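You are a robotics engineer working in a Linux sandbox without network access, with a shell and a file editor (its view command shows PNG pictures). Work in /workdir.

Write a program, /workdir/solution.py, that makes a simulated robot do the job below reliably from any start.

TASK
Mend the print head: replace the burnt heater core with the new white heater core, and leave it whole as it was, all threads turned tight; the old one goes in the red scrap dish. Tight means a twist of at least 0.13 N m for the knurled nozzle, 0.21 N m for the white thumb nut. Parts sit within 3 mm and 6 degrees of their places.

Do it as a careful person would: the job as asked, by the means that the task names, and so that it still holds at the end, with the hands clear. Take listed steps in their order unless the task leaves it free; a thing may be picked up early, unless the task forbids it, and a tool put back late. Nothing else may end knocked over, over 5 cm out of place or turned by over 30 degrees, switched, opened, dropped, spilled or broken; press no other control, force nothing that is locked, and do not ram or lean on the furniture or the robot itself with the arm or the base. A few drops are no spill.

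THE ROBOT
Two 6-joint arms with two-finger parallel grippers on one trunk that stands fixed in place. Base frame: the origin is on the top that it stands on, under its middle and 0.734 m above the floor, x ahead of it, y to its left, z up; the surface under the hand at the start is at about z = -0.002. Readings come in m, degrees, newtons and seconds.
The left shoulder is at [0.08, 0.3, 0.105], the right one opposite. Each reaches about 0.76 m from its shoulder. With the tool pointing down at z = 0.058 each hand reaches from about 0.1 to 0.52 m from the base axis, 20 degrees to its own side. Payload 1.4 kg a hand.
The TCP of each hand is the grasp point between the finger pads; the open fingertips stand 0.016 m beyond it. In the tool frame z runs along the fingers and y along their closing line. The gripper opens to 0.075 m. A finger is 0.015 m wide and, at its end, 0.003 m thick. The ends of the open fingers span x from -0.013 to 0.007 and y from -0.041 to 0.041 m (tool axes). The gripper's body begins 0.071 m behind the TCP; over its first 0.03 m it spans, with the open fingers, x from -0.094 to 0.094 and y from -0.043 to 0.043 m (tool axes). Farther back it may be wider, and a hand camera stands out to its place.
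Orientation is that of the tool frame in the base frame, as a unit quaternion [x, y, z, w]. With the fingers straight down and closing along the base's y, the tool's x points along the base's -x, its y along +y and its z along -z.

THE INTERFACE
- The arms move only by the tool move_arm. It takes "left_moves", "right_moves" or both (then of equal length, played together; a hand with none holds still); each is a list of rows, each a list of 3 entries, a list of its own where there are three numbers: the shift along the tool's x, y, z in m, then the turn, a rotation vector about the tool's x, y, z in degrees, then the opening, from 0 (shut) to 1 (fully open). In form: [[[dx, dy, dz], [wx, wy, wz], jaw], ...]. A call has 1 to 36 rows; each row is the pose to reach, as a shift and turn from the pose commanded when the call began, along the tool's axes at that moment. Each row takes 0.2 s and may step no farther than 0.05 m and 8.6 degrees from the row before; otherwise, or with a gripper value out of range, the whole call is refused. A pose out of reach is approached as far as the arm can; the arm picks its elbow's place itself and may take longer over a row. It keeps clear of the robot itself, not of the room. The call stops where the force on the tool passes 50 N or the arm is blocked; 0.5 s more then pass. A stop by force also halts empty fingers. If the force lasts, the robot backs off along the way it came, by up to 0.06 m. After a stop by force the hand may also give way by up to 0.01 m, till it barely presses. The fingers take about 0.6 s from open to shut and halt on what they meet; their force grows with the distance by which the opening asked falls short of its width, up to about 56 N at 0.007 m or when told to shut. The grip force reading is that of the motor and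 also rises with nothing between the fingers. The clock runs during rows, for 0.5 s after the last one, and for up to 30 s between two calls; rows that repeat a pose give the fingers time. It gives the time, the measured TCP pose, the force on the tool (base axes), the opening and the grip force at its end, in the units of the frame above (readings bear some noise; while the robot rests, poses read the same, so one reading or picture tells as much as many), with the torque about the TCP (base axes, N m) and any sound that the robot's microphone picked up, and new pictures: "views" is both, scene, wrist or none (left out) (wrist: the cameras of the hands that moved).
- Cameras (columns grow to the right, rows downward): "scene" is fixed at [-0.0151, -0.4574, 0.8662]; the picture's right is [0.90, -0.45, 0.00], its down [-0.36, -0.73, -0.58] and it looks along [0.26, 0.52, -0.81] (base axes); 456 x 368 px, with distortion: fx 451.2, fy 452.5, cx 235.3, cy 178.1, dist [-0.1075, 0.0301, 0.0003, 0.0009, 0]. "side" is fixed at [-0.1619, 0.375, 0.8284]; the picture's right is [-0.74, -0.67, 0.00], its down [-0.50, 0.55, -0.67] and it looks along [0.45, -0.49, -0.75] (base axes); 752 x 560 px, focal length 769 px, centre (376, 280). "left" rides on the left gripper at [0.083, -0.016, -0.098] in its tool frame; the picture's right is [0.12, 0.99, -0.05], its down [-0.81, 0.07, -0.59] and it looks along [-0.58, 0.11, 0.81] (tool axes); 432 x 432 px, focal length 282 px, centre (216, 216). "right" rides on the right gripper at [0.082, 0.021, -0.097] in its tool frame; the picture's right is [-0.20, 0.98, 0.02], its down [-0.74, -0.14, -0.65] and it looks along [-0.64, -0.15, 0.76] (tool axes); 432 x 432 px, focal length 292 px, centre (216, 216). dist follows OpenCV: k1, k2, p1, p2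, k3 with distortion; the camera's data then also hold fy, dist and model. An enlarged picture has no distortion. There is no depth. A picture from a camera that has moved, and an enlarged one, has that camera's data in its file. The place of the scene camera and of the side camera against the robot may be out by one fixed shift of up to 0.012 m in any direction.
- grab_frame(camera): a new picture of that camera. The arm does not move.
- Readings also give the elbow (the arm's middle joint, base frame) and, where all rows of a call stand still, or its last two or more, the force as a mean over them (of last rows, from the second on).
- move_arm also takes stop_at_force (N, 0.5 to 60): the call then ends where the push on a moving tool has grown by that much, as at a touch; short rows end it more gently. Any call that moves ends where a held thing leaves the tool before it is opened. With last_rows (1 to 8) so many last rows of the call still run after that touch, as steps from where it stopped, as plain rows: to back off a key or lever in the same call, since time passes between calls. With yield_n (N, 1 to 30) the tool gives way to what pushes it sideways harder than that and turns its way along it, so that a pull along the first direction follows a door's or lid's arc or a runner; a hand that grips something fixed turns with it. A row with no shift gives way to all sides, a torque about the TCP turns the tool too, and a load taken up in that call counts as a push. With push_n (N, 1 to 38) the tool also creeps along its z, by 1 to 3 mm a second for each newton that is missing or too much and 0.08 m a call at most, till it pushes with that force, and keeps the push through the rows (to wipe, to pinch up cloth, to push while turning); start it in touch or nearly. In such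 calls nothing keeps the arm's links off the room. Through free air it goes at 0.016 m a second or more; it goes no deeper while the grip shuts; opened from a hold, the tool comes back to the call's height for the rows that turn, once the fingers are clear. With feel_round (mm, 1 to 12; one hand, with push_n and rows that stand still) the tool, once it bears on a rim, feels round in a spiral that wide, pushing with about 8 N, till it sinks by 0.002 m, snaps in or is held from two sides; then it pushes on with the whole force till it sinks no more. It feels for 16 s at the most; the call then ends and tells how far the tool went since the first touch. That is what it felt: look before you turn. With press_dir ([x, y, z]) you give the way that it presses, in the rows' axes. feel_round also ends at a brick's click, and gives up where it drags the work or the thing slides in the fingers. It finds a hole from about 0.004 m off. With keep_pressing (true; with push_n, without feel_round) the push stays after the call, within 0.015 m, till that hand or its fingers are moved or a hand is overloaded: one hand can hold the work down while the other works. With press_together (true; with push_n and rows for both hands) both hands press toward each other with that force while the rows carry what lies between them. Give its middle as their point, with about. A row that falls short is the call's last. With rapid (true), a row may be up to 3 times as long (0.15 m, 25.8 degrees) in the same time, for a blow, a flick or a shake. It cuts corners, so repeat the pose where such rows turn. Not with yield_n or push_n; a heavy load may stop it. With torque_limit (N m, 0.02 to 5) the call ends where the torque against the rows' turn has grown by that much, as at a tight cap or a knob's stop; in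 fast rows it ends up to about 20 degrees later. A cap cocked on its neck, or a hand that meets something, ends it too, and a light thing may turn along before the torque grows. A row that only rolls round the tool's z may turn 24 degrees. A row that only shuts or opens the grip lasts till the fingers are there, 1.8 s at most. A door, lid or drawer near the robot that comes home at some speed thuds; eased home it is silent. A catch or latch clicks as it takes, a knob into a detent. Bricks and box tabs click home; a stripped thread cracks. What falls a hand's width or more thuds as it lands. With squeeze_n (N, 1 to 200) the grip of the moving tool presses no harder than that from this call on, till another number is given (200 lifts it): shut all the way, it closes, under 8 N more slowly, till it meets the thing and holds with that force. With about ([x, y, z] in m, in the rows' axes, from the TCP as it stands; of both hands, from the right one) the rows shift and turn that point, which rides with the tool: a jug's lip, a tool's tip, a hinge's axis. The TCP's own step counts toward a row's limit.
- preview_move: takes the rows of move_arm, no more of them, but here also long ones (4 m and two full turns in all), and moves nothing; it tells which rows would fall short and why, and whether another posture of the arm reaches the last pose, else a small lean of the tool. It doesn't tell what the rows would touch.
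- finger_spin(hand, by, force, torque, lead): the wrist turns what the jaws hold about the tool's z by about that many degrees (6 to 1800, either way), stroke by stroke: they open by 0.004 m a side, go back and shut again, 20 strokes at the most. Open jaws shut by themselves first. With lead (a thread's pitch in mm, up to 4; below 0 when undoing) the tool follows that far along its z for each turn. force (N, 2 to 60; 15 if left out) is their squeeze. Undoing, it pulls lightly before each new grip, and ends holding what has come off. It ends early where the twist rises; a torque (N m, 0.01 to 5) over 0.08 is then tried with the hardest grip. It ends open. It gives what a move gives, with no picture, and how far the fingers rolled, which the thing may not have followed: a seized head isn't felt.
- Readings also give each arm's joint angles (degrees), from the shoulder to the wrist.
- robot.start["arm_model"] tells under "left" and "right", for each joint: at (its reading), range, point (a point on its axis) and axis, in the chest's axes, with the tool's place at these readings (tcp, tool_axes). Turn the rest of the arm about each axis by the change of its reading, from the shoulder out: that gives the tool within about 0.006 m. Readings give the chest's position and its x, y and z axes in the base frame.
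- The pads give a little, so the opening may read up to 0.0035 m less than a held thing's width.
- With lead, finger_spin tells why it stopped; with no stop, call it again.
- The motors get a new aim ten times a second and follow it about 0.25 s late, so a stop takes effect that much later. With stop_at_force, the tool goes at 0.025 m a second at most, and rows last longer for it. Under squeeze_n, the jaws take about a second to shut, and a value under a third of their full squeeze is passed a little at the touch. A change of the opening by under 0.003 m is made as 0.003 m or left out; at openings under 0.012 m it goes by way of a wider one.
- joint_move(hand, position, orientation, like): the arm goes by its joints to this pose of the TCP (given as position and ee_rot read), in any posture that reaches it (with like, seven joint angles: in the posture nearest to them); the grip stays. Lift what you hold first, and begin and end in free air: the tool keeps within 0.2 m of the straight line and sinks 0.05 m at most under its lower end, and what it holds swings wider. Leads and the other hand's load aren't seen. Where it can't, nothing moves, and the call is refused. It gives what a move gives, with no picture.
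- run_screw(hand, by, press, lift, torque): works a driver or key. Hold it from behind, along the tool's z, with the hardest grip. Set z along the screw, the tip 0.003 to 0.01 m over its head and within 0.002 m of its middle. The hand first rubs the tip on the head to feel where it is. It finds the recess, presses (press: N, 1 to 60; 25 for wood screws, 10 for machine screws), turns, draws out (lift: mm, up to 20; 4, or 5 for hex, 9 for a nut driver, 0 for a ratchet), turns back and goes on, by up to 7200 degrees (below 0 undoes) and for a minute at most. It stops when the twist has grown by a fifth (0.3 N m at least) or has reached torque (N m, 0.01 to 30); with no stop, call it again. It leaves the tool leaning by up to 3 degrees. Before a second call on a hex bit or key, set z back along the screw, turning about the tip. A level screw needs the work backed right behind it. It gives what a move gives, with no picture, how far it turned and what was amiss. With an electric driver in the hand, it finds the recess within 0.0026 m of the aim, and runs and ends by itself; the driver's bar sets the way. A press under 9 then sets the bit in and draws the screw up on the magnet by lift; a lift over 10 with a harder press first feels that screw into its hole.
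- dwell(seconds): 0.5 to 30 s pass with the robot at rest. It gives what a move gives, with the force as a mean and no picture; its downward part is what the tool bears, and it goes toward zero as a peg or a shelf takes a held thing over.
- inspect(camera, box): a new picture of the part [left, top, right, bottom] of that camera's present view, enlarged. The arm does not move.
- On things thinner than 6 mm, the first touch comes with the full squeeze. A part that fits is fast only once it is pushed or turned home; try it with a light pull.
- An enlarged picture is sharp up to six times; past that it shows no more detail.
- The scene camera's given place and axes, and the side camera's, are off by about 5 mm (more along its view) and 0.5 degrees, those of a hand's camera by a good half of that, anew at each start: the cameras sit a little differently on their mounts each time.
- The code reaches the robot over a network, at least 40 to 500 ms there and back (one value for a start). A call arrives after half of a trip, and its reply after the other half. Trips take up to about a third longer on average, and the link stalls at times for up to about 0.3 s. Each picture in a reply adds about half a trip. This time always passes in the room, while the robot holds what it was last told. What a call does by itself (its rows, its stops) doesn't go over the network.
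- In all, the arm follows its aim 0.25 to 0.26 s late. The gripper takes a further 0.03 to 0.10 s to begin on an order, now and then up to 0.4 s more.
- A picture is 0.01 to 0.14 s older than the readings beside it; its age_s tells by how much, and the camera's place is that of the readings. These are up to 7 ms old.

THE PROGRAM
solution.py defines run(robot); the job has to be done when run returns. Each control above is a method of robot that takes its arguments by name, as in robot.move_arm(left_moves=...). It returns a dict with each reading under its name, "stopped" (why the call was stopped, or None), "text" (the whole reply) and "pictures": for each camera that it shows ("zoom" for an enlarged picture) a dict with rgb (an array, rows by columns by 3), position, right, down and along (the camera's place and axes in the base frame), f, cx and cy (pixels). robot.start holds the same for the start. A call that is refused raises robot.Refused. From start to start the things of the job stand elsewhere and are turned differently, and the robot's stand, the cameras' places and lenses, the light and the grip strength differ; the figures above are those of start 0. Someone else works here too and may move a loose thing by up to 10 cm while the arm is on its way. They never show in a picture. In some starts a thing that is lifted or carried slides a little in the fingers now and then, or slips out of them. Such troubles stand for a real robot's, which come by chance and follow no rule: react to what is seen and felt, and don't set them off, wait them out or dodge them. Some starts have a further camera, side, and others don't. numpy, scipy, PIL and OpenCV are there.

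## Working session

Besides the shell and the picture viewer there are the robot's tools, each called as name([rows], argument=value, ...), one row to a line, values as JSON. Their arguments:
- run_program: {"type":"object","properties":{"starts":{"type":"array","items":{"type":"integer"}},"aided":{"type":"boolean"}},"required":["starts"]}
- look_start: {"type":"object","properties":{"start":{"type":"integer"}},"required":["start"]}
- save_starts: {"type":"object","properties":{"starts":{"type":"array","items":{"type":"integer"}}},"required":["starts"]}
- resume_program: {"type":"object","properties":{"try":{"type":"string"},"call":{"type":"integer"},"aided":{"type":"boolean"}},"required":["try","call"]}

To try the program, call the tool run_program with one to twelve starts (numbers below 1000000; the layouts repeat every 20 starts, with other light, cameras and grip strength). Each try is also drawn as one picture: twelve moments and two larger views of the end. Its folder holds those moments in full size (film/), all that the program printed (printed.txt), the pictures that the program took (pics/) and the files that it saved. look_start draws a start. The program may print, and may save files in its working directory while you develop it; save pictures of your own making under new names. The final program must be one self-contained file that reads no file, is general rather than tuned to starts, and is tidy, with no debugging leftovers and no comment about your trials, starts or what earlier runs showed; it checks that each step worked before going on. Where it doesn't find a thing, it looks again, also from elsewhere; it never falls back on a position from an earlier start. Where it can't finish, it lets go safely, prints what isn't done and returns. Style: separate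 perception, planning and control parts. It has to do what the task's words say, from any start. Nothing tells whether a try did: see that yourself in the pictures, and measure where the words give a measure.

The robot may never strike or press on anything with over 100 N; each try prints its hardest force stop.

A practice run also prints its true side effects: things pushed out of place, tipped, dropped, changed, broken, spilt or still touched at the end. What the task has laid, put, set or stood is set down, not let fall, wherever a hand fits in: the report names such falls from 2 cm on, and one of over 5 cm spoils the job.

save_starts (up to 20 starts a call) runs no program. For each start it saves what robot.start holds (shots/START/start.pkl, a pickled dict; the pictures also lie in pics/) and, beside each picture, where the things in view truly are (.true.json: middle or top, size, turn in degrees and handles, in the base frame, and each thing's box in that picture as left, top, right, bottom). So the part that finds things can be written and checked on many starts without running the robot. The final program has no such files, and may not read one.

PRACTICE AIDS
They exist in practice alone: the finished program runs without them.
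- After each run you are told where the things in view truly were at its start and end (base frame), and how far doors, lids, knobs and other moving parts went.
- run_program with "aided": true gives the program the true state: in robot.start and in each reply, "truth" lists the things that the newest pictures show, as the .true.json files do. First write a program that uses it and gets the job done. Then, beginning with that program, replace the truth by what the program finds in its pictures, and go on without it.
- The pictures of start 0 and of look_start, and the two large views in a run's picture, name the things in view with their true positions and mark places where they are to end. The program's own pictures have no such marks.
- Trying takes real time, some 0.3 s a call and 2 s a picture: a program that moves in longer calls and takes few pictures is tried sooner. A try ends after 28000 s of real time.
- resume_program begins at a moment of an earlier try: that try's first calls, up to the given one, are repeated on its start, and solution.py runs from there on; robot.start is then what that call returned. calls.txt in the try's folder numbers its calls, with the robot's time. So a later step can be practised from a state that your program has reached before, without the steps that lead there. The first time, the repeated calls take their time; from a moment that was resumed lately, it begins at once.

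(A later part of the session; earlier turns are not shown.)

```bash
cd /workdir && cat src/10_geometry.py src/20_models.py src/21_shapes.py
```

```text
"""Replace the heater core of a print head.

Lengths are in mm and angles in degrees; poses are 4 x 4 matrices.  The arm's readings are
only roughly true, so the hand camera fits solid models of the head, the parts and the fingers
to its pictures, and every fine move is corrected from those fits.
"""
import cv2
import numpy as np
from scipy.ndimage import gaussian_filter1d
from scipy.optimize import least_squares
from scipy.spatial import ConvexHull
from scipy.spatial.transform import Rotation


class Trouble(Exception):
    """A step could not be done."""


# ======================================================================================
# Geometry
# ======================================================================================

inv = np.linalg.inv
norm = np.linalg.norm


def frame(shift=(0, 0, 0), turn=(0, 0, 0)):
    pose = np.eye(4)
    pose[:3, :3] = cv2.Rodrigues(np.radians(np.array(turn, float)))[0]
    pose[:3, 3] = shift
    return pose


def up(height):
    return frame((0, 0, height))


def spin(angle):
    return frame(turn=(0, 0, angle))


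def nudge(pose, x):
    """The pose shifted by x[:3] and turned by x[3:6] about its own origin, in the outer axes."""
    moved = frame(turn=x[3:6]) @ pose
    moved[:3, 3] = pose[:3, 3] + x[:3]
    return moved


def gap(a, b):
    """The nudge that takes pose b to pose a."""
    turn = Rotation.from_matrix(a[:3, :3] @ b[:3, :3].T).as_rotvec(degrees=True)
    return np.r_[a[:3, 3] - b[:3, 3], turn]


def apply(pose, points):
    return np.asarray(points) @ pose[:3, :3].T + pose[:3, 3]


def heading(vector):
    return np.degrees(np.arctan2(vector[1], vector[0]))


def tilt(pose):
    return np.degrees(np.arccos(np.clip(pose[2, 2], -1, 1)))


def wrap(angle):
    return (angle + 180) % 360 - 180


def pointing_down(position, yaw):
    """A tool pose with the fingers down and the camera looking along the heading yaw."""
    return frame(position, (0, 0, yaw)) @ np.diag([-1.0, 1, -1, 1])


def pinch(point, yaw, lean=0.0):
    """The tool pose with the fingertips at the point, the camera looking along the heading yaw
    and the fingers pointing lean degrees that way from straight down."""
    return frame(point, (0, 0, yaw)) @ frame(turn=(0, 180 - lean, 0)) @ frame((1, 0, -16))


# ======================================================================================
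# Models: convex solids of one colour each.  The head and its parts are given at unit size;
# their width and height factors are measured at each start.
# ======================================================================================

COLOURS = dict(orange=(150, 55, 25), teal=(35, 125, 100), blue=(30, 60, 140), black=(38, 38, 40),
               white=(185, 180, 175), steel=(130, 128, 125), grey=(95, 92, 90), dark=(22, 22, 22),
               brass=(125, 88, 20), copper=(150, 80, 30), burnt=(55, 40, 32),
               finger=(55, 52, 50), wood=(125, 105, 65))


class Solid:
    """The convex hull of some points; weight tells how much its outline is trusted."""

    def __init__(self, colour, points, weight=1.0):
        self.colour, self.points, self.weight = colour, np.array(points, float), weight
        self._planes = None

    @property
    def planes(self):
        if self._planes is None:
            self._planes = np.unique(np.round(ConvexHull(self.points).equations, 6), axis=0)
        return self._planes


def lathe(profile, centre=(0, 0), sides=48):
    a = np.arange(sides) * 2 * np.pi / sides
    return np.vstack([np.c_[centre[0] + r * np.cos(a), centre[1] + r * np.sin(a), np.full(sides, z)]
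                      for r, z in profile])


def rod(radius, bottom, top, centre=(0, 0), sides=48):
    return lathe([(radius, bottom), (radius, top)], centre, sides)


def disc(radius, height):
    return rod(radius, height - 0.02, height + 0.02)


def block(xs, ys, zs, bevel):
    t = np.radians([0, 30, 60, 90])
    corner = np.array([[np.cos(a) * np.cos(b), np.sin(a) * np.cos(b), np.sin(b)]
                       for a in t for b in t[:3]] + [[0, 0, 1]])
    return np.vstack([np.array([x, y, z]) + bevel * (corner - 1) * [i, j, k]
                      for x, i in zip(xs, (-1, 1)) for y, j in zip(ys, (-1, 1))
                      for z, k in zip(zs, (-1, 1))])


def head_solids():
    """The bare head: origin on the bench under the heater stud, x toward the nut's stud."""
    return [
        Solid('orange', block((«px0:-39.9», «px1:59.6»), («py0:-33.9», «py1:61.9»), (0, «pz:12.9»), «pr:2.0»)),
        Solid('orange', block((«tx0:-61.8», -38), («ty0:2.4», «ty1:25.7»), (0, «tz:3.25»), 0.3)),
        Solid('orange', block((58, «tx1:81.5»), («ty0», «ty1»), (0, «tz»), 0.3)),
        Solid('steel', rod(«sr:4.3», «tz», «sz:6.4», («sx0:-52.2», «sy:14.2»), 24), 0.5),
        Solid('steel', rod(«sr», «tz», «sz», («sx1:71.8», «sy»), 24), 0.5),
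        Solid('teal', block((«bx0:-26.0», «bx1:51.9»), («by0:-24.0», «by1:24.1»), («pz», «bz:45.2»), «br:3.1»)),
        Solid('teal', block((«ox0:31.3», «ox1:49.1»), («oy0:-9.9», «oy1:23.1»), (42, «oz:80.3»), «obv:2.0»)),
        Solid('steel', block((«mx0:-20.6», «mx1:20.4»), («my0:24.1», «my1:30.0»), («pz», «mz:53.8»), 2.1), 0.3),
        Solid('dark', block((«mx2:-19.9», «mx3:19.7»), («my1», «my2:46.2»), («pz», «mz2:53.1»), 2.1), 0.3),
        Solid('steel', block((«mx0», «mx1»), («my2», «my3:52.9»), («pz», «mz»), 2.1), 0.3),
        Solid('dark', block((«fx0:-20.0», -10.9), (-12.3, 12.3), («bz», «fz:67.0»), 1), 0.1),
        Solid('steel', rod(«hr:10.6», «bz», 74), 0.2),
        Solid('steel', rod(«hd:12.35», 74, «hz:75.7»), 0.3),
        Solid('steel', lathe([(«ur:3.0», «hz»), («ur», «uz:94.0» - 1), (2, «uz»)], sides=24), 0.5),
        Solid('steel', lathe([(«vr:2.5», «oz»), («vr», «vz:99.9» - 1), (1.5, «vz»)], («vx:40.15», 0), 24), 0.5),
        Solid('steel', lathe([(«wr:2.0», «oz»), («wr», «wz:88.2» - 1), (1, «wz»)], («vx», «wy:16.0»), 24), 0.3)]


def duct_solids():
    solids = []
    for i in range(24):
        a = np.radians(15 * (i + np.array([0, 0.5, 1])))
        rim = [(«dr:22.95», t) for t in a] + [(«dri:14.4», t) for t in a[::2]]
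        solids.append(Solid('black', [[r * np.cos(t), r * np.sin(t), z]
                                      for r, t in rim for z in (0, «dz:10.2»)]))
    arm = [[x, y, z] for x in (17, 40) for y in (-«da:8.9», «da») for z in (0, «dz»)]
    ear = np.vstack([rod(«dw:8.5», 0, «dz», (40, y), 32) for y in (0, 16)])
    return solids + [Solid('black', arm), Solid('black', ear)]


def core_solids(colour, bush):
    return [Solid(colour, rod(«kr:9.93», 0, «kz:11.8»)), Solid(bush, disc(«kb:6.5», «kz»))]


def finger_solids(side):
    """One finger in the tool frame, with its pad at y = 0."""
    tip = [[«g1:5.84», 0, «g2:15.45»], [«g3:6.14», 1.5, 15.95], [«g3», «g4:2.97», 15.65], [«g5:-4.79», 0, «g6:15.34»], [«g5», 3, «g6»]]
    knee = [[«g7:6.39», «g8:0.3», «g9:-11.6»], [«g7», «g10:7.71», «g9»], [«g11:-20.4», «g12:0.3», «g13:-1.7»], [«g11», 3, «g13»]]
    heel = [[«g14:-47.0», «g15:2.3», «g16:-30.7»], [«g14», 3, -55], [«g14», 15, -55]]
    back = [[«g17:6.4», «g18:20.66», «g19:-42.5»], [«g17», 3, -55], [«g17», «g20:25.6», -55]]
    mirror = np.array([1, side, 1])
    return [Solid('finger', mirror * (tip + knee)),
            Solid('finger', mirror * (knee + heel + back), 0.5),
            Solid('finger', mirror * (heel + [[-80, 3, -38], [-80, 3, -55]]), 0),
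            Solid('finger', mirror * block((-90, 18), (-40, 25), (-70, -56), 0), 0)]


HEAD = head_solids()
FINGERS = {side: finger_solids(side) for side in (-1, 1)}
SHAPES = {
    'nut': [Solid('white', rod(«nr:10.75», «nz0:4.7», «nz1:12.8»), 0.5), Solid('white', rod(«nb:7.0», 0, «nz0»), 0.3),
            Solid('grey', disc(«ng:5.5», «nz1»), 0.5)],
    'duct': duct_solids(),
    'cover': [Solid('blue', rod(«cr:13.52», 0, «cz:24.8»)), Solid('blue', rod(«cf:16.0», 0, «cfz:3.3»)),
              Solid('dark', disc(«ch:4.75», «cz»), 0.3)],
    'nozzle': [Solid('brass', rod(«zr:7.88», 0, «zz:8.0»)), Solid('brass', lathe([(«zc:6.2», «zz»), (0.7, «zt:15.5»)]))],
    'old core': core_solids('burnt', 'burnt'),
    'new core': core_solids('white', 'copper')}
SEATS = {'nut': (40, 0, «seat_nut:90.6»), 'duct': (0, 0, «oz»), 'cover': (0, 0, «seat_cover:75.7»),
         'nozzle': (0, 0, «seat_nozzle:87.7»), 'old core': (0, 0, «hz»), 'new core': (0, 0, «hz»)}
```

```bash
cd /workdir && cat src/30_tracker.py src/40_kin.py
```

```text
# ======================================================================================
# Perception: fitting models to pictures
# ======================================================================================

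def tone(rgb):
    """Log colour with brightness played down: its differences hardly depend on the light."""
    mix = np.array([[0.2, 0.2, 0.2], [1, -1, 0], [0.5, 0.5, -1]], np.float32)
    return np.log(np.asarray(rgb, np.float32) + 20) @ mix.T


class Picture:
    """An undistorted picture with its camera."""

    def __init__(self, data):
        self.rgb, self.f = np.ascontiguousarray(data['rgb'], np.uint8), data['f']
        self.centre = np.array([data['cx'], data['cy']]) - 0.5
        self.size = np.array(self.rgb.shape[1::-1])
        if data.get('dist') is not None:
            ideal = np.array([[self.f, 0, self.centre[0]], [0, self.f, self.centre[1]], [0, 0, 1]])
            lens = ideal.copy()
            lens[1, 1] = data.get('fy', self.f)
            self.rgb = cv2.undistort(self.rgb, lens, np.array(data['dist'], float), None, ideal)
        axes = Rotation.from_matrix(np.c_[data['right'], data['down'], data['along']])
        self.pose = frame(np.array(data['position']) * 1e3, axes.as_rotvec(degrees=True))
        hue, saturation, value = cv2.split(cv2.cvtColor(self.rgb, cv2.COLOR_RGB2HSV))
        woody = ((hue > 3) & (hue < 38) & (saturation > 40) & (value > 50)
                 & (self.rgb[..., 0] < 1.7 * self.rgb[..., 1]))
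        self.wood = np.median(self.rgb[woody], axis=0) if woody.sum() > 2000 else COLOURS['wood']

    def project(self, points):
        """Pixels of points in the camera's frame."""
        return self.f * points[..., :2] / np.maximum(points[..., 2:], 5) + self.centre

    def rays(self, pixels):
        flat = (np.asarray(pixels) - self.centre) / self.f
        return np.concatenate([flat, np.ones(flat.shape[:-1] + (1,))], -1)

    def pixels(self, points):
        """Pixels of points in the world."""
        return self.project(apply(inv(self.pose), points))

    def on_level(self, pixels, height):
        """The points of the world at this height that the pixels show."""
        rays = self.rays(pixels) @ self.pose[:3, :3].T
        return self.pose[:3, 3] + rays * (height - self.pose[2, 3]) / np.minimum(rays[..., 2:], -1e-3)

    def holds(self, pixels, border=0):
        return ((pixels >= border) & (pixels <= self.size - 1 - border)).all(-1)


def first_hit(picture, placed, pixels):
    """For each pixel the index of the nearest of the placed solids, or -1."""
    rays = picture.rays(pixels)
    depth, index = np.full(len(pixels), np.inf), np.full(len(pixels), -1)
    for k, (solid, pose, _) in enumerate(placed):
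        corners = picture.project(apply(pose, solid.points))
        near = np.flatnonzero(((pixels >= corners.min(0)) & (pixels <= corners.max(0))).all(1))
        if not len(near):
            continue
        back, normals = inv(pose), solid.planes[:, :3]
        slope = rays[near] @ (normals @ back[:3, :3]).T
        at = -(normals @ back[:3, 3] + solid.planes[:, 3]) / np.where(slope == 0, 1e-12, slope)
        enter, leave = np.where(slope < 0, at, 0).max(1), np.where(slope >= 0, at, np.inf).min(1)
        hit = (enter < leave) & (enter < depth[near])
        depth[near[hit]], index[near[hit]] = enter[hit], k
    return index


def outline(picture, placed, wanted):
    """Samples of the visible outlines of the wanted bodies, with the change of tone across each."""
    parts = []
    for k, (solid, pose, body) in enumerate(placed):
        points = apply(pose, solid.points)
        if body not in wanted or solid.weight <= 0 or points[:, 2].min() < 10:
            continue
        corners = picture.project(points)
        i = cv2.convexHull(corners.astype(np.float32), returnPoints=False)[:, 0]
        j = np.roll(i, -1)
        sides = corners[j] - corners[i]
        lengths = norm(sides, axis=1) + 1e-9
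        ends = np.r_[0, np.cumsum(lengths)]
        count = int(np.clip(ends[-1] / 5, 12, 400))
        along = (np.arange(count) + 0.5) * ends[-1] / count
        e = np.searchsorted(ends, along) - 1
        i, j, t = i[e], j[e], (along - ends[e]) / lengths[e]
        pixel = corners[i] + t[:, None] * sides[e]
        t = (t / points[j, 2] / (t / points[j, 2] + (1 - t) / points[i, 2]))[:, None]
        parts.append(dict(solid=np.full(count, k), pixel=pixel,
                          i=i, j=j, t=t,  # DEV
                          normal=np.c_[sides[e, 1], -sides[e, 0]] / lengths[e, None],
                          point=solid.points[i] * (1 - t) + solid.points[j] * t,
                          weight=np.full(count, solid.weight), body=np.full(count, body, object)))
    if not parts:
        return None
    edges = {key: np.concatenate([p[key] for p in parts]) for key in parts[0]}
    edges = subset(edges, picture.holds(edges['pixel'], 5))
    probes = np.vstack([edges['pixel'] + d * edges['normal'] for d in (-2.5, -0.3, 0.3, 2.5)])
    deep, inside, outside, beyond = first_hit(picture, placed, probes).reshape(4, -1)
    names = np.array([solid.colour for solid, _, _ in placed] + ['wood'])
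    tones = tone([COLOURS[name] for name in names[:-1]] + [picture.wood])
    edges['step'] = tones[edges['solid']] - tones[beyond]
    edges = subset(edges, (inside == edges['solid']) & (names[deep] == names[inside])
                   & (names[outside] == names[beyond]) & (norm(edges['step'], axis=1) > 0.22))
    return edges if len(edges['solid']) > 5 else None


def subset(table, keep):
    return {key: column[keep] for key, column in table.items()}


def find_edges(image, edges, reach):
    """Along each normal, the nearest change of tone of the expected kind: pixels, and which exist."""
    pixel, normal = edges['pixel'], edges['normal']
    offsets = np.arange(-int(reach) - 5, int(reach) + 5.1, 0.5)
    profile = 0
    for beside in range(-2, 3):
        start = pixel + beside * normal[:, ::-1] * [-1, 1]
        grid = (start[:, None] + offsets[None, :, None] * normal[:, None]).astype(np.float32)
        profile = profile + cv2.remap(image, grid[..., 0], grid[..., 1], cv2.INTER_LINEAR,
                                      borderMode=cv2.BORDER_REPLICATE) / 5
    change = -6 * gaussian_filter1d(tone(profile), 2.4, axis=1, order=1, mode='nearest')
    size = norm(edges['step'], axis=1)[:, None]
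    like = np.einsum('nsc,nc->ns', change, edges['step'] / size)
    unlike = np.sqrt(np.maximum((change ** 2).sum(2) - like ** 2, 0))
    match = (like - 0.35 * unlike) / size
    peak = (match >= np.roll(match, 1, 1)) & (match > np.roll(match, -1, 1)) & (abs(offsets) <= reach)
    score = np.where(peak, np.minimum(match, 0.7) * np.exp(-0.5 * (offsets / reach) ** 2), 0)
    best = np.clip(score.argmax(1), 8, len(offsets) - 9)
    window = profile[np.arange(len(best))[:, None], best[:, None] + np.arange(-8, 9)]
    contrast = window[:, 2:5].mean(1) - window[:, -5:-2].mean(1)
    slope = np.maximum(-np.diff(np.einsum('nsc,nc->ns', window, contrast), axis=1), 0)[:, 2:-2]
    slope = np.maximum(slope - 0.25 * slope.max(1, keepdims=True), 0) + 1e-9
    shift = offsets[best] + slope @ (np.arange(12) - 5.5) / 2 / slope.sum(1)
    return pixel + shift[:, None] * normal, score.max(1) > 0.13


def slide(picture, edges, reach):
    """The shift, in pixels, at which the outline meets most changes of tone, and how well it does."""
    small = cv2.GaussianBlur(tone(cv2.pyrDown(picture.rgb)), (0, 0), 1.5)
    reach = int(min(reach, picture.size.min()) / 2)
    slopes = np.pad(np.dstack(np.gradient(small, axis=(1, 0))), [(reach, reach), (reach, reach), (0, 0)])
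    edges = subset(edges, slice(None, None, 1 + len(edges['pixel']) // 150))
    score = 0
    for (u, v), normal, step in zip((edges['pixel'] / 2).round().astype(int), edges['normal'], edges['step']):
        expected = (-4.5 * np.outer(normal, step) / (step @ step)).astype(np.float32).ravel()
        score = score + np.clip(slopes[v:v + 2 * reach + 1, u:u + 2 * reach + 1] @ expected, 0, 0.5)
    best = np.unravel_index(score.argmax(), score.shape)
    return 2.0 * (np.array(best[::-1]) - reach), 2 * score.max() / len(edges['pixel'])


def fit(picture, bodies, poses, wanted, spread, reaches, start=None):
    """Finds the parameters x, expected within +-spread of zero, that lay the outlines on the picture.

    bodies maps names to solids, and poses(x) maps the same names to their poses in the camera.
    Gives x and the share of the wanted outlines that were met.
    """
    x = np.zeros(len(spread)) if start is None else np.array(start, float)
    prior = 1 / np.square(np.array(spread, float))
    image, share = picture.rgb.astype(np.float32), 0.0
    for reach in reaches:
        now = poses(x)
        edges = outline(picture, [(s, now[b], b) for b in bodies for s in bodies[b]], wanted)
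        if edges is None:
            return x, 0.0
        edges['seen'], found = find_edges(image, edges, reach)
        met = subset(edges, found)
        groups = [(body, met['body'] == body) for body in wanted]

        def misses(values):
            placed, points = poses(values), np.empty_like(met['point'])
            for body, rows in groups:
                points[rows] = apply(placed[body], met['point'][rows])
            return ((picture.project(points) - met['seen']) * met['normal']).sum(1)

        for tolerance in (reach / 2, reach / 4):
            miss, base = misses(x), x
            slopes = np.array([(misses(x + 1e-3 * e) - miss) / 1e-3 for e in np.eye(len(x))]).T
            for _ in range(6):
                left = miss + slopes @ (x - base)
                weight = 0.3 * met['weight'] / (1 + (left / tolerance) ** 2) ** 1.5 / max(tolerance, 1) ** 2
                x = x - np.linalg.solve(slopes.T @ (slopes * weight[:, None]) + np.diag(prior),
                                        slopes.T @ (weight * left) + prior * x)
        close = abs(misses(x)) < 1.2 + picture.f / 600
        share = met['weight'][close].sum() / edges['weight'].sum()
        edges['r'] = np.full(len(found), 99.0); edges['r'][found] = misses(x)  # DEV
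    picture.__dict__.setdefault('fits', {})[tuple(wanted)] = {k: edges[k] for k in ('pixel', 'r')}  # DEV
    return x, share


# ======================================================================================
# Planning: kinematics and their calibration
# ======================================================================================

JOINTS = [0, 1, 3, 4, 5, 6]


class Chain:
    """One arm's kinematics, as read and as it truly stands (joint offsets and sag under weight)."""

    SAG = np.array([0, 0.03, 0.15, 0.6, 0.3, 0])
    SAG_SPREAD = np.array([0.01, 0.08, 0.15, 0.6, 0.6, 0.01])

    def __init__(self, start, side):
        model = start['arm_model'][side]
        chest = np.array([0, 0, start['chest position'][2]])
        self.home = np.array(model['at'])[JOINTS]
        self.low, self.high = (np.array(model['range'])[JOINTS] + [3.5, -3.5]).T
        self.points = (np.array(model['point'])[JOINTS] + chest) * 1e3
        self.axes = np.array(model['axis'])[JOINTS]
        self.axes /= norm(self.axes, axis=1)[:, None]
        axes = Rotation.from_matrix(np.array(model['tool_axes']).T)
        self.tool = frame((np.array(model['tcp']) + chest) * 1e3, axes.as_rotvec(degrees=True))
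        self.offset, self.sag = np.zeros(6), np.zeros(6)

    def links(self, q):
        """The tool's pose, and a point and the axis of each joint."""
        pose, points, axes = np.eye(4), np.empty((6, 3)), np.empty((6, 3))
        for i in range(6):
            points[i], axes[i] = apply(pose, self.points[i]), pose[:3, :3] @ self.axes[i]
            step = frame(turn=self.axes[i] * (q[i] - self.home[i]))
            step[:3, 3] = self.points[i] - step[:3, :3] @ self.points[i]
            pose = pose @ step
        return pose @ self.tool, points, axes

    def read_pose(self, q):
        return self.links(q)[0]

    def load(self, q):
        """The torque of the arm's weight at each joint, roughly, in N m."""
        tool, p, axes = self.links(q)
        centres = np.array([p[0], (p[1] + p[2]) / 2, 0.35 * p[2] + 0.65 * p[3], p[4], p[5],
                            apply(tool, (-30, 0, -90))])
        weights = np.array([0, 12, 14, 4, 4, 7.0])
        levers = np.array([weights[i:] @ (centres[i:] - p[i]) for i in range(6)]) / 1e3
        return levers[:, 0] * axes[:, 1] - levers[:, 1] * axes[:, 0]

    def bent(self, q):
        return q + self.offset + self.sag * self.load(q)

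    def true_pose(self, q):
        return self.read_pose(self.bent(q))

    def solve(self, pose, q, as_read=False):
        """Joint readings that bring the tool to the pose; at a joint's end the tool leans instead."""
        q, scale = np.array(q, float), np.array([1, 1, 1, 0.2, 0.2, 0.2])
        low, high = (self.low - 10, self.high + 10) if as_read else (self.low, self.high)
        for _ in range(60):
            now, points, axes = self.links(q if as_read else self.bent(q))
            error = gap(pose, now) * scale
            slopes = np.c_[np.radians(np.cross(axes, now[:3, 3] - points)), axes].T * scale[:, None]
            free = np.ones(6, bool)
            for _ in range(3):
                part, step = slopes[:, free], np.zeros(6)
                step[free] = np.linalg.solve(part.T @ part + 1e-4 * np.eye(free.sum()), part.T @ error)
                blocked = ((q >= high) & (step > 0)) | ((q <= low) & (step < 0))
                if not blocked.any():
                    break
                free &= ~blocked
            largest = abs(step).max()
            q = np.clip(q + step * 15 / max(largest, 15), low, high)
            if largest < 2e-3:
                break
        return q

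    def bearing(self, position):
        return heading(np.asarray(position)[:2] - self.points[0, :2])

    def distance(self, position):
        return norm(np.asarray(position)[:2] - self.points[0, :2])
```

```bash
cd /workdir && cat src/45_eye.py src/50_arm.py
```

```text
class Eye:
    """The hand camera of one arm, with what it has learnt of the head."""

    def __init__(self, arm):
        self.arm = arm
        self.wide = Picture(arm.robot.start['pictures'][arm.side])
        self.mount = inv(arm.read) @ self.wide.pose
        self.head, self.width, self.height = np.eye(4), 0.95, 1.0
        self.seated = {name: np.eye(4) for name in ('nut', 'duct', 'cover')}
        self.views = []

    def scale(self, taller=0.0):
        return np.diag([self.width, self.width, self.height * (1 + taller / 100), 1])

    def seat(self, name):
        return self.head @ frame(apply(self.scale(), SEATS[name]))

    def shoot(self, points=None, margin=8.0):
        """A picture, enlarged about the points if they are given."""
        arm, wide = self.arm, self.wide
        camera = arm.pose() @ self.mount
        if points is None:
            picture = Picture(arm.robot.grab_frame(camera=arm.side)['pictures'][arm.side])
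        else:
            local = apply(inv(camera), np.atleast_2d(points))
            pixels = wide.project(local)
            half = np.ptp(pixels, axis=0).max() / 2 + margin * wide.f / local[:, 2].min()
            half = int(np.clip(half, wide.size[0] / 12, wide.size.min() / 2))
            middle = np.clip((pixels.min(0) + pixels.max(0)) / 2, half, wide.size - half).astype(int)
            box = np.r_[middle - half, middle + half].tolist()
            picture = Picture(arm.robot.inspect(camera=arm.side, box=box)['pictures']['zoom'])
        picture.pose, picture.opening = camera, arm.opening
        return picture

    def finger_poses(self, picture, mount):
        return {side: inv(mount) @ frame((0, side * picture.opening / 2, 0)) for side in FINGERS}

    def calibrate_mount(self, picture, spread, reaches):
        x, share = fit(picture, FINGERS, lambda x: self.finger_poses(picture, nudge(self.mount, x)),
                       list(FINGERS), spread, reaches)
        self.mount = nudge(self.mount, x)
        return x, share

    def locate(self, picture, spread, reaches, taller=0.01):
        """Finds the tool's true pose from the head's outlines."""
        bodies = {'head': HEAD, **{name: SHAPES[name] for name in self.seated}, **FINGERS}
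        fingers, tool = self.finger_poses(picture, self.mount), picture.pose @ inv(self.mount)

        def poses(x):
            head = inv(nudge(tool, x) @ self.mount) @ self.head @ self.scale(x[6])
            parts = {name: head @ frame(SEATS[name]) @ off for name, off in self.seated.items()}
            return {'head': head, **parts, **fingers}

        x, share = fit(picture, bodies, poses, ['head', *self.seated],
                       [spread] * 3 + [spread / 3] * 3 + [taller], reaches)
        self.height *= 1 + x[6] / 100
        tool = nudge(tool, x)
        picture.pose = tool @ self.mount
        self.arm.bias = gap(tool, self.arm.chain.true_pose(self.arm.q))
        return tool, share

    def fit_part(self, picture, name, pose, axes, spread, reaches):
        """Refines a part's pose; spread tells how far it may shift and turn in the given axes."""
        view, head = inv(picture.pose), self.head @ self.scale()
        bodies = {'head': HEAD, **{part: SHAPES[part] for part in [*self.seated, name]}, **FINGERS}
        fixed = {part: view @ head @ frame(SEATS[part]) @ off for part, off in self.seated.items()}
        fixed.update({'head': view @ head, **self.finger_poses(picture, self.mount)})

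        def placed(x):
            return nudge(pose, np.r_[axes[:3, :3] @ x[:3], axes[:3, :3] @ x[3:]])

        x, share = fit(picture, bodies, lambda x: {**fixed, name: view @ placed(x) @ self.scale()}, [name], spread, reaches)
        return placed(x), share

    def spot_part(self, picture, name, pose, reach):
        """The pose shifted along its level, by up to reach, to where the picture shows such a part."""
        local = inv(picture.pose) @ pose @ self.scale()
        edges = outline(picture, [(solid, local, name) for solid in SHAPES[name]], [name])
        if edges is None:
            return pose, 0.0
        shift, score = slide(picture, edges, reach * picture.f / local[2, 3])
        return nudge(pose, np.r_[picture.on_level(picture.pixels(pose[:3, 3]) + shift, pose[2, 3]) - pose[:3, 3], 0, 0, 0]), score

    def head_points(self):
        return apply(self.head @ self.scale(), [(x, y, z) for x in (-30, 55) for y in (-28, 30) for z in (10, 100)])

    def note_view(self, picture):
        camera = inv(self.head) @ picture.pose
        camera[:3, 3] /= self.width
        self.views.append((self.arm.q.copy(), camera))

    def calibrate_arm(self):
        chain, head = self.arm.chain, self.head
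        loads = [chain.load(q) for q, _ in self.views]

        def placed(x):
            return nudge(head, np.r_[x[12:15], 0, 0, x[15]])

        def misses(x):
            rows = []
            for (q, unit), load in zip(self.views, loads):
                camera = unit.copy()
                camera[:3, 3] *= x[16]
                rows.append(gap(placed(x) @ camera @ inv(self.mount), chain.read_pose(q + x[:6] + x[6:12] * load)))
            return np.r_[np.ravel(np.array(rows) / [0.4, 0.4, 0.4, 0.15, 0.15, 0.15]), x[:6] / 2,
                         (x[6:12] - chain.SAG) / chain.SAG_SPREAD, x[12:16] / [6, 6, 5, 10], (x[16] - 0.95) / 0.06]

        x = least_squares(misses, np.r_[chain.offset, chain.SAG, np.zeros(4), self.width], loss='soft_l1', f_scale=2).x
        chain.offset, chain.sag, self.head = x[:6], x[6:12], placed(x)
        self.width, self.height = x[16], self.height * x[16] / self.width
        self.arm.bias, self.arm.goal = np.zeros(6), chain.true_pose(self.arm.aim)
        return misses(x)[:6 * len(self.views)].reshape(-1, 6) * [0.4, 0.4, 0.4, 0.15, 0.15, 0.15]


# ======================================================================================
# Control: one arm
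# ======================================================================================

class Arm:
    """Plays joint paths as rows of move_arm and keeps the commanded joints (aim) in step."""

    WIDE = 75.0

    def __init__(self, robot, side):
        self.robot, self.side, self.chain = robot, side, Chain(robot.start, side)
        self.take(robot.start)
        self.aim, self.jaw = self.q.copy(), min(self.opening, self.WIDE)
        self.goal = self.chain.true_pose(self.aim)
        self.bias = np.zeros(6)

    def take(self, reply):
        def read(name):
            return np.array(reply[f'{self.side}_{name}'], float)
        self.read = frame(read('position') * 1e3, Rotation.from_quat(read('ee_rot')).as_rotvec(degrees=True))
        self.q = self.chain.solve(self.read, read('joint angles')[JOINTS], as_read=True)
        self.force = read('mean force' if f'{self.side}_mean force' in reply else 'wrist_force')
        self.torque, self.opening = read('torque'), float(read('opening')) * 1e3
        self.reply = reply

    def pose(self):
        """Where the tool is by the joint readings and the last look."""
        return nudge(self.chain.true_pose(self.q), self.bias)

    def play(self, path, jaws=None, **options):
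        jaws = [self.jaw] * len(path) if jaws is None else jaws
        path, jaws = list(path), list(jaws)
        while path:
            back, rows, turn = inv(self.chain.read_pose(self.aim)), [], np.zeros(3)
            for q, jaw in zip(path[:36], jaws):
                step = gap(back @ self.chain.read_pose(q), np.eye(4))
                turn = step[3:] * (1 - 360 / norm(step[3:])) if norm(step[3:] - turn) > 180 else step[3:]
                rows.append([(step[:3] / 1e3).tolist(), turn.tolist(), float(np.clip(jaw / self.WIDE, 0, 1))])
            self.take(self.robot.move_arm(**{f'{self.side}_moves': rows}, **options))
            self.aim, self.jaw = path[len(rows) - 1], jaws[len(rows) - 1]
            del path[:len(rows)], jaws[:len(rows)]
            if self.reply['stopped']:
                self.aim, self.goal = self.q.copy(), self.pose()
                return False
        return True

    def track(self, poses):
        """Joint path through the poses."""
        path = [self.aim]
        for pose in poses:
            path.append(self.chain.solve(nudge(pose, -self.bias), path[-1]))
        self.goal = poses[-1]
        return path[1:]

    def line(self, pose, pace):
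        step = gap(pose, self.goal)
        count = int(max(1, np.ceil(norm(step[:3]) / pace), np.ceil(norm(step[3:]) / 7)))
        return self.track([nudge(self.goal, step * (i + 1) / count) for i in range(count)])

    def shake(self, q, size):
        """A dying wiggle that lets the joints' friction go."""
        swing = size * np.array([0.6, 1, -1, 1, 1, 1])
        return [q + swing * (1 - i / 8) * (-1) ** i for i in range(8)] + [q]

    def move(self, pose, jaw=None, pace=25, shake=0.0, **options):
        path = self.line(pose, pace)
        path += [path[-1]] + (self.shake(path[-1], shake) if shake else [])
        return self.play(path, None if jaw is None else [jaw] * len(path), **options)

    def grip(self, jaw, **options):
        return self.play([self.aim] * 2, [jaw] * 2, **options)
```

```bash
cd /workdir && cat dev/build.py dev/hooks.py dev/expc.py dev/expd.py dev/exp3.py dev/t5.py
```

```text
import glob,re,sys,json,os
def dims():
    src=''.join(open(f).read() for f in sorted(glob.glob('/workdir/src/*.py')))
    D={k:float(v) for k,v in re.findall(r'«(\w+):([-\d.]+)»',src)}
    if os.path.exists('/workdir/dev/dims.json'): D.update({k:v for k,v in json.load(open('/workdir/dev/dims.json')).items() if k in D})
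    return D
def source(dev=True):
    src=''.join(open(f).read() for f in sorted(glob.glob('/workdir/src/*.py'))); D=dims()
    src=re.sub(r'«(\w+)(:[-\d.]+)?»',lambda m:'%g'%round(D[m.group(1)],2),src)
    if not dev: src=''.join(l for l in src.splitlines(True) if '# DEV' not in l).rstrip()+'\n'
    return src
if __name__=='__main__':
    s=source(len(sys.argv)>1)
    if len(sys.argv)>1: s+=open('/workdir/dev/hooks.py').read()+''.join(open(f).read() for f in sys.argv[1:])
    compile(s,'s','exec'); open('/workdir/solution.py','w').write(s); open('/workdir/dev/sol.py','w').write(source())
# ---- dev hooks
import pickle, time, sys, traceback, os
np.set_printoptions(precision=2, suppress=True, linewidth=200)
PICS = []; CALLS = [0]; T0 = time.time()
def log(*a):
    with open('log.txt', 'a') as f: print('[%d p%d]' % (CALLS[0], len(PICS) - 1), *[('%.2f' % x if isinstance(x, (float, np.floating)) else x) for x in a], file=f)
class Spy:
    def __init__(s, r): s.r = r; s.start = r.start; s.Refused = r.Refused; s.truth = r.start.get('truth')
    def __getattr__(s, n):
        def call(**kw):
            CALLS[0] += 1; d = getattr(s.r, n)(**kw); s.truth = d.get('truth')
            extra = [l for l in d['text'].split('\n') if not l.startswith(('left_', 'right_', 'chest', 'time', 'left joints', 'right joints')) and 'times; it has' not in l and l.strip() not in ('', 'taken')]
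            if d.get('stopped') or extra: log('REPLY', n, d.get('stopped'), extra)
            return d
        return call
_shoot = Eye.shoot
def shoot(s, *a, **k):
    p = _shoot(s, *a, **k); f = sys._getframe(1); p.name = f.f_code.co_name + '<' + f.f_back.f_code.co_name
    p.state = dict(q=s.arm.q.copy(), head=s.head.copy(), width=s.width, height=s.height, mount=s.mount.copy(), seated=dict(s.seated), truth=s.arm.robot.truth, guess=p.pose.copy(), call=CALLS[0]); PICS.append(p); return p
Eye.shoot = shoot
MOVES = []; _play = Arm.play
def play(s, *a, **k):
    r = _play(s, *a, **k); MOVES.append(dict(call=CALLS[0], aim=s.aim.copy(), q=s.q.copy(), F=s.force, T=s.torque, links=s.chain.links(s.q))); return r
Arm.play = play
def outside(robot, X, rad, name, cam='side'):
    P = Picture(OUT[cam]); u = P.pixels(X); h = rad * P.f / norm(P.pose[:3, 3] - X); u = np.clip(u, h, P.size - h)
    p = Picture(robot.inspect(camera=cam, box=[int(v) for v in np.r_[u - h, u + h]])['pictures']['zoom']); p.name = 'ext ' + name; p.state = dict(truth=robot.truth); PICS.append(p); return p
def show(a, tag):
    log(tag, 't', a.reply['time'], 'e', gap(a.read, a.chain.read_pose(a.aim)), 'q6 %.0f' % a.q[5], 'F', a.force, 'T', a.torque, 'o', a.opening, a.reply[a.side + '_gripper_force'])
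def thing(truth, name): return next((t for t in truth if t['name'] == name and 'centre' in t), None)
class Pk(pickle.Pickler):
    def persistent_id(s, o):
        if isinstance(o, Spy): return 'robot'
        if isinstance(o, type) and globals().get(o.__name__) is o and o.__module__ == __name__: return o.__name__
class Up(pickle.Unpickler):
    def persistent_load(s, i): return s.robot if i == 'robot' else globals()[i]
OUT = {}
def checkpoint(obj, tag):
    with open('ck_%s.pkl' % tag, 'wb') as f: Pk(f).dump((obj, CALLS[0], OUT))
    log('CHECKPOINT', tag, 'call', CALLS[0])
def restore(robot, path):
    u = Up(open(path, 'rb')); u.robot = robot; obj, CALLS[0], o = u.load(); OUT.update(o); return obj
def run(robot):
    robot = Spy(robot); OUT.update({k: dict(v) for k, v in robot.start.get('pictures', {}).items() if k in ('scene', 'side')})
    try: main(robot)
    except Exception: log(traceback.format_exc()); print(traceback.format_exc()[-600:])
    finally:
        pickle.dump(MOVES, open('moves.pkl', 'wb'))
        pickle.dump([dict(p.__dict__, kind='pic') for p in PICS], open('log.pkl', 'wb')); log('real s', time.time() - T0, 'cpu', time.process_time())
def head_look(eye,spread=3,taller=0.01):
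    p=eye.shoot(eye.head_points()); tool,sh=eye.locate(p,spread,(16,10,6,3,3),taller); log('look',sh,eye.arm.bias,eye.height); return p,tool
def servo(eye,T,shake=0.5,tol=.4,jaw=None,n=4):
    a=eye.arm
    for i in range(n):
        a.move(T,shake=shake,jaw=jaw,pace=10); p,tool=head_look(eye); e=gap(tool,T); log('servo err',e)
        if norm(e[:3])<tol: break
def survey(robot):
    c=thing(robot.truth,'silicone cover'); z0=thing(robot.truth,'print head leaflet')['foot_top_z'][0]*1e3
    a=Arm(robot,'right' if c['centre'][1]<0.02 else 'left'); eye=Eye(a); eye.head=frame((c['centre'][0]*1e3,c['centre'][1]*1e3,z0),(0,0,c['yaw']))
    a.move(pointing_down((300,a.chain.points[0,1],150),0))
    log('mount',*eye.calibrate_mount(eye.shoot(),[2.5]*3+[.2]*3,(16,10,6,3,3)))
    a.grip(60)
    log('mount',*eye.calibrate_mount(eye.shoot(apply(a.pose(),[(0,35,16),(0,-35,16),(0,0,-20)])),[.5]*3+[.03]*3,(6,3,3)))
    mid=apply(eye.head,(15,0,165)); az=a.chain.bearing(mid)
    a.move(pointing_down(mid,az),shake=1,jaw=75); p=eye.shoot(); log(eye.locate(p,18,(40,30,20,12,8,6,4),6)[1],a.bias,eye.height)
    p,_=head_look(eye,3,3); eye.note_view(p); eye.calibrate_arm()
    for y in (80,40,-80,-40,0):
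        a.move(pointing_down(apply(eye.head@eye.scale(),(15,0,103))+[0,0,38],az+y),shake=1); p,_=head_look(eye,5,.5); eye.note_view(p); r=eye.calibrate_arm()
        log('cal',a.chain.offset,a.chain.sag,eye.width*100,eye.height*100,eye.head[:3,3])
    log(r); return eye
def sweep(G,y0,y1,dz,per):
    n=int(np.ceil(abs(y1-y0)/per)); return [pointing_down(G+[0,0,dz*i/n],y0+(y1-y0)*i/n) for i in range(1,n+1)]
def back(a,G,y0,y1,wide):
    P=[pointing_down(G,y0)]*2+[pointing_down(G+[0,0,12],y0)]+sweep(G+[0,0,12],y0,y1,0,24); P+=P[-1:]*2+[pointing_down(G+[0,0,d],y1) for d in (6,0)]; a.play(a.track(P),[0]+[wide]*(len(P)-1),rapid=True); show(a,'back')
def tr(robot,n):
    t=thing(robot.truth,n); log('   TRUTH',n,t and (t['centre'],t['yaw'],t['tilt'],t['foot_top_z'],t['size']))
def views(eye,tag,ys=(-70,0,70)):
    a=eye.arm; mid=apply(eye.head,(15,0,138)); az=a.chain.bearing(mid)
    for y in ys:
        a.move(pointing_down(mid,az+y),jaw=75); head_look(eye,4); PICS[-1].name=tag
        eye.shoot(apply(eye.head,[(0,0,88),(40,8,88)]),14).name=tag+' zoom'
    outside(a.robot,apply(eye.head,(15,0,85)),45,tag)
def park(eye,xy,h,tname,floor=0):
    a=eye.arm; z0=eye.head[2,3]+floor; yaw=heading(-a.goal[:3,0]); P=a.goal[:3,3]
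    a.move(pointing_down((P[0],P[1],150),yaw),pace=4); show(a,'lifted'); eye.shoot(apply(a.pose(),(0,0,14)),36); tr(a.robot,tname); outside(a.robot,a.pose()[:3,3]-[0,0,30],45,'lifted')
    yaw=a.chain.bearing(xy); a.move(pointing_down((*xy,150),yaw)); a.move(pointing_down((*xy,z0+h+8),yaw)); show(a,'over')
    for d in (6,4,2,0,-2,-4):
        a.move(pointing_down((*xy,z0+h+d),yaw)); show(a,'down %d'%d); log(a.pose()[2,3]-z0-h)
    a.grip(a.opening+14); a.move(pointing_down((*xy,z0+h+25),yaw),pace=6); eye.shoot(np.r_[xy,z0+8],30); tr(a.robot,tname); a.move(pointing_down((*xy,150),yaw))
def take(eye,G,yaw,jaw,sq=20):
    a=eye.arm; a.move(pointing_down((G[0],G[1],150),yaw),jaw=jaw); servo(eye,pointing_down(G+[0,0,20],yaw),n=1); servo(eye,pointing_down(G,yaw),n=2)
    a.grip(0,squeeze_n=sq); show(a,'grip')
    for d in (2,4,7,10,15,20): a.move(pointing_down(G+[0,0,d],yaw),pace=2); show(a,'lift %d'%d)

def unscrew(eye,G,span,tname,pitch=0.8,n=20,wide=30):
    a=eye.arm; robot=a.robot; az=a.chain.bearing(G); G=G.copy()
    a.move(pointing_down(G+[0,0,25],az-span),jaw=wide); servo(eye,pointing_down(G+[0,0,12],az-span),n=1); servo(eye,pointing_down(G,az-span),n=2)
    for k in range(n):
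        dz=pitch*2*span/360
        a.grip(0,squeeze_n=40 if k==0 else 20); show(a,'grip')
        if k==0:
            for y in (2,4,6,9,12,16): a.move(pointing_down(G,az-span+y)); show(a,'t%d'%y)
        a.play(a.track(sweep(G,az-span+(16 if k==0 else 0),az+span,dz,15)),rapid=True); G[2]+=dz; show(a,'turned'); z=a.read[2,3]
        a.play(a.track([pointing_down(G+[0,0,7],az+span)])*2); log('   pull',a.read[2,3]-z,a.force)
        if a.read[2,3]-z>2.5: return G
        back(a,G,az+span,az-span,wide)
        if k%3==0: eye.shoot(G-[0,0,12],20); tr(robot,tname)
TN={'nut':'white thumb nut','duct':'black fan duct','cover':'silicone cover','nozzle':'knurled nozzle','old core':'burnt heater core','new core':'white heater core'}
TIP={'nut':4.5,'duct':1.5,'cover':7,'nozzle':1.8,'new core':3}; DIA={'nut':21.5,'duct':46,'cover':27,'nozzle':16,'new core':20}; ENTRY={'nut':9.3,'duct':23.7,'cover':28.3,'nozzle':5.7,'new core':18.3}
def pick(eye,name,pose,yaw,sq=30):
    a=eye.arm; P=a.goal[:3,3]; a.move(pinch((P[0],P[1],135),heading(-a.goal[:3,0]))); a.move(pinch((*pose[:2,3],135),yaw),jaw=DIA[name]+22)
    for h,m,sp,R,sh in ((30,45,6,(12,8,4,3),0),(18,10,3,(30,15,8,4,3),0),(0,8,1.5,(16,8,4,3),.7),(0,8,1,(16,8,4,3),.7)):
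        a.move(pinch(pose[:3,3]+[0,0,TIP[name]+h],yaw),shake=sh,pace=25 if h>20 else 6)
        p=eye.shoot(apply(pose@eye.scale(),np.vstack([s.points for s in SHAPES[name]])),m)
        if h>20: pose,sc=eye.spot_part(p,name,pose,40); log('spot',sc)
        pose,share=eye.fit_part(p,name,pose,np.eye(4),[sp]*3+[.01,.01,8 if name=='duct' else .01],R); hold=inv(a.pose())@pose; log('fit',name,share,pose[:3,3],'rel',hold[:3,3]-[-1,0,16+TIP[name]])
        assert share>.4
        if h==0 and norm(hold[:3,3]-[-1,0,16+TIP[name]])<1: break
    a.grip(0,squeeze_n=sq); show(a,'grip'); hold=inv(a.pose())@pose; hold[1,3]=0; a.move(up(25)@a.goal,pace=6)
    return inhand(eye,name,hold)
def inhand(eye,name,hold):
    a=eye.arm; pose=a.pose()@hold; p=eye.shoot(apply(pose@eye.scale(),np.vstack([s.points for s in SHAPES[name]])),6)
    pose,share=eye.fit_part(p,name,pose,a.pose(),[1,.3,.3,.3,2,2 if name=='duct' else .01],(16,8,4,3)); new=inv(a.pose())@pose; log('inhand',share,gap(new,hold)); tr(a.robot,TN[name]); return new
def bring(eye,name,hold,yaw=None):
    a=eye.arm; S=eye.seat(name); P=a.goal[:3,3]; a.move(pinch((P[0],P[1],135),heading(-a.goal[:3,0])))
    if yaw is not None: S=S@spin(yaw-heading(-(S@inv(hold))[:3,0]))
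    a.move(up(125-S[2,3])@S@inv(hold))
    for i in range(4):
        T=up(ENTRY[name]+5)@S; a.move(T@inv(hold),shake=.7,pace=8); head_look(eye)
        if i==0: hold=inhand(eye,name,hold)
        e=gap(a.pose()@hold,T); log('hover err',e)
        if norm(e[:2])<.5: break
    return S,hold
def lower(eye,name,S,hold,hs):
    a=eye.arm
    for h in hs: a.move(up(h)@S@inv(hold),pace=2); log('lower',h,gap(a.pose()@hold,S),a.force,a.torque)
def leave(eye,name):
    a=eye.arm; a.move(a.pose()); a.grip(a.opening+12); a.move(up(25)@a.goal,pace=6); eye.seated[name]=np.eye(4); head_look(eye); S=eye.seat(name)
    p=eye.shoot(apply(S@eye.scale(),np.vstack([s.points for s in SHAPES[name]])),8); pose,sh=eye.fit_part(p,name,S,np.eye(4),[.3,.3,3,.5,.5,.5],(16,8,4,3)); log('seated',sh,gap(pose,S)); tr(a.robot,TN[name])
def screw(eye,name,S,hold,n,sq,pitch,span=105):
    a=eye.arm; az=a.chain.bearing(S[:3,3]); G=S[:3,3]+[0,0,gap(a.pose()@hold,S)[2]+TIP[name]+16]
    for k in range(n):
        dz=-pitch*2*span/360
        if k: a.grip(0,squeeze_n=sq)
        a.play(a.track(sweep(G-[0,0,4 if k<2 else 0],az+span,az-span,dz,15)),rapid=True); G[2]=max(G[2]+dz,S[2,3]+TIP[name]+16); show(a,'turned')
        back(a,G,az-span,az+span,DIA[name]+14); head_look(eye)
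        p=eye.shoot(apply(S@eye.scale(),np.vstack([s.points for s in SHAPES[name]])),8); pose,sh=eye.fit_part(p,name,up(G[2]-S[2,3]-TIP[name]-16)@S,np.eye(4),[.05,.05,3,.1,.1,.1],(16,8,4,3)); log('   height',sh,gap(pose,S)[:3]); tr(a.robot,TN[name])
    return G
def main(robot):
    eye,S,G=restore(robot,'/workdir/runs/017_start0/ck_down.pkl'); a=eye.arm; az=a.chain.bearing(eye.head[:3,3])
    a.grip(0,squeeze_n=40); a.move(pointing_down(G,az+55)); show(a,'tight'); leave(eye,'nozzle')
    hold=pick(eye,'cover',frame((250,-370,-4)),-20,10)
    for sq in (14,18,10): a.grip(0,squeeze_n=sq); a.move(a.goal); show(a,'sq%d'%sq)
    S,hold=bring(eye,'cover',hold,az); checkpoint((eye,S,hold),'cover'); lower(eye,'cover',S,hold,(12,4,0,-4)); leave(eye,'cover'); checkpoint((eye,S),'coveron')
    top=S[:3,3]+[0,0,24.6]; a.move(pinch(top+[0,0,6],az),jaw=14,shake=.7)
    for d in (0,5,10,20,30,40,50,60,70,80):
        a.move(pinch(top-[0,0,d],az),pace=4); log('push',d,gap(a.pose(),pinch(top,az)),a.force)
        if a.force[2]>33: break
    a.move(pinch(top+[0,0,8],az),pace=8); a.grip(40); leave(eye,'cover')
    a.move(S@inv(hold),shake=.7); a.grip(0,squeeze_n=15); lower(eye,'cover',S,hold,(2,4,6,8,0)); leave(eye,'cover')
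from bundle2 import *
np.set_printoptions(precision=1,suppress=True)
S=pickle.load(open('shots/0/start.pkl','rb')); c=Chain(S,'right'); print(c.low,c.high,c.points,c.axes)
class R: start=S
a=Arm(R,'right'); eye=Eye(a)
g=np.stack(np.meshgrid(np.arange(700,-50,-5),np.arange(400,-800,-5),indexing='ij'),-1); G=np.dstack([g,np.zeros(g.shape[:2])]).reshape(-1,3)
ims=[]
for q2,lean,roll,op in ((-15,40,100,0),(-25,45,115,0),(-25,45,115,75),(-35,50,115,0)):
  cnt=0
  for b in (0,35,70):
    for s in (1,-1):
        q=np.array([b,q2,180-lean-85-q2,85,90,s*roll]); T=c.read_pose(q); p=eye.wide; p.pose=T@eye.mount; p.opening=op
        if b==0: print(q,T[:3,3],p.pose[:3,3])
        u=p.pixels(G); ok=p.holds(u)&(apply(inv(p.pose),G)[:,2]>10); F=eye.finger_poses(p,eye.mount)
        ok[ok]=first_hit(p,[(s_,F[k],k) for k in F for s_ in FINGERS[k]],u[ok])<0; cnt=cnt+ok
  im=cv2.resize(np.repeat(np.where(cnt>0,60+cnt*35,0).clip(0,255).reshape(g.shape[:2])[...,None],3,2).astype(np.uint8),None,fx=1.5,fy=1.5)
  for r in (150,300,450): cv2.circle(im,(int(700*.3),int(620*.3)),int(r*.3),(255,0,0),1)
  ims.append(((q2,lean,roll,op),im))
montage(ims,4)
for n in (4,7,9,13,19): S=pickle.load(open('shots/%d/start.pkl'%n,'rb')); print(n,S['left_position'],S['right_position'])
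```

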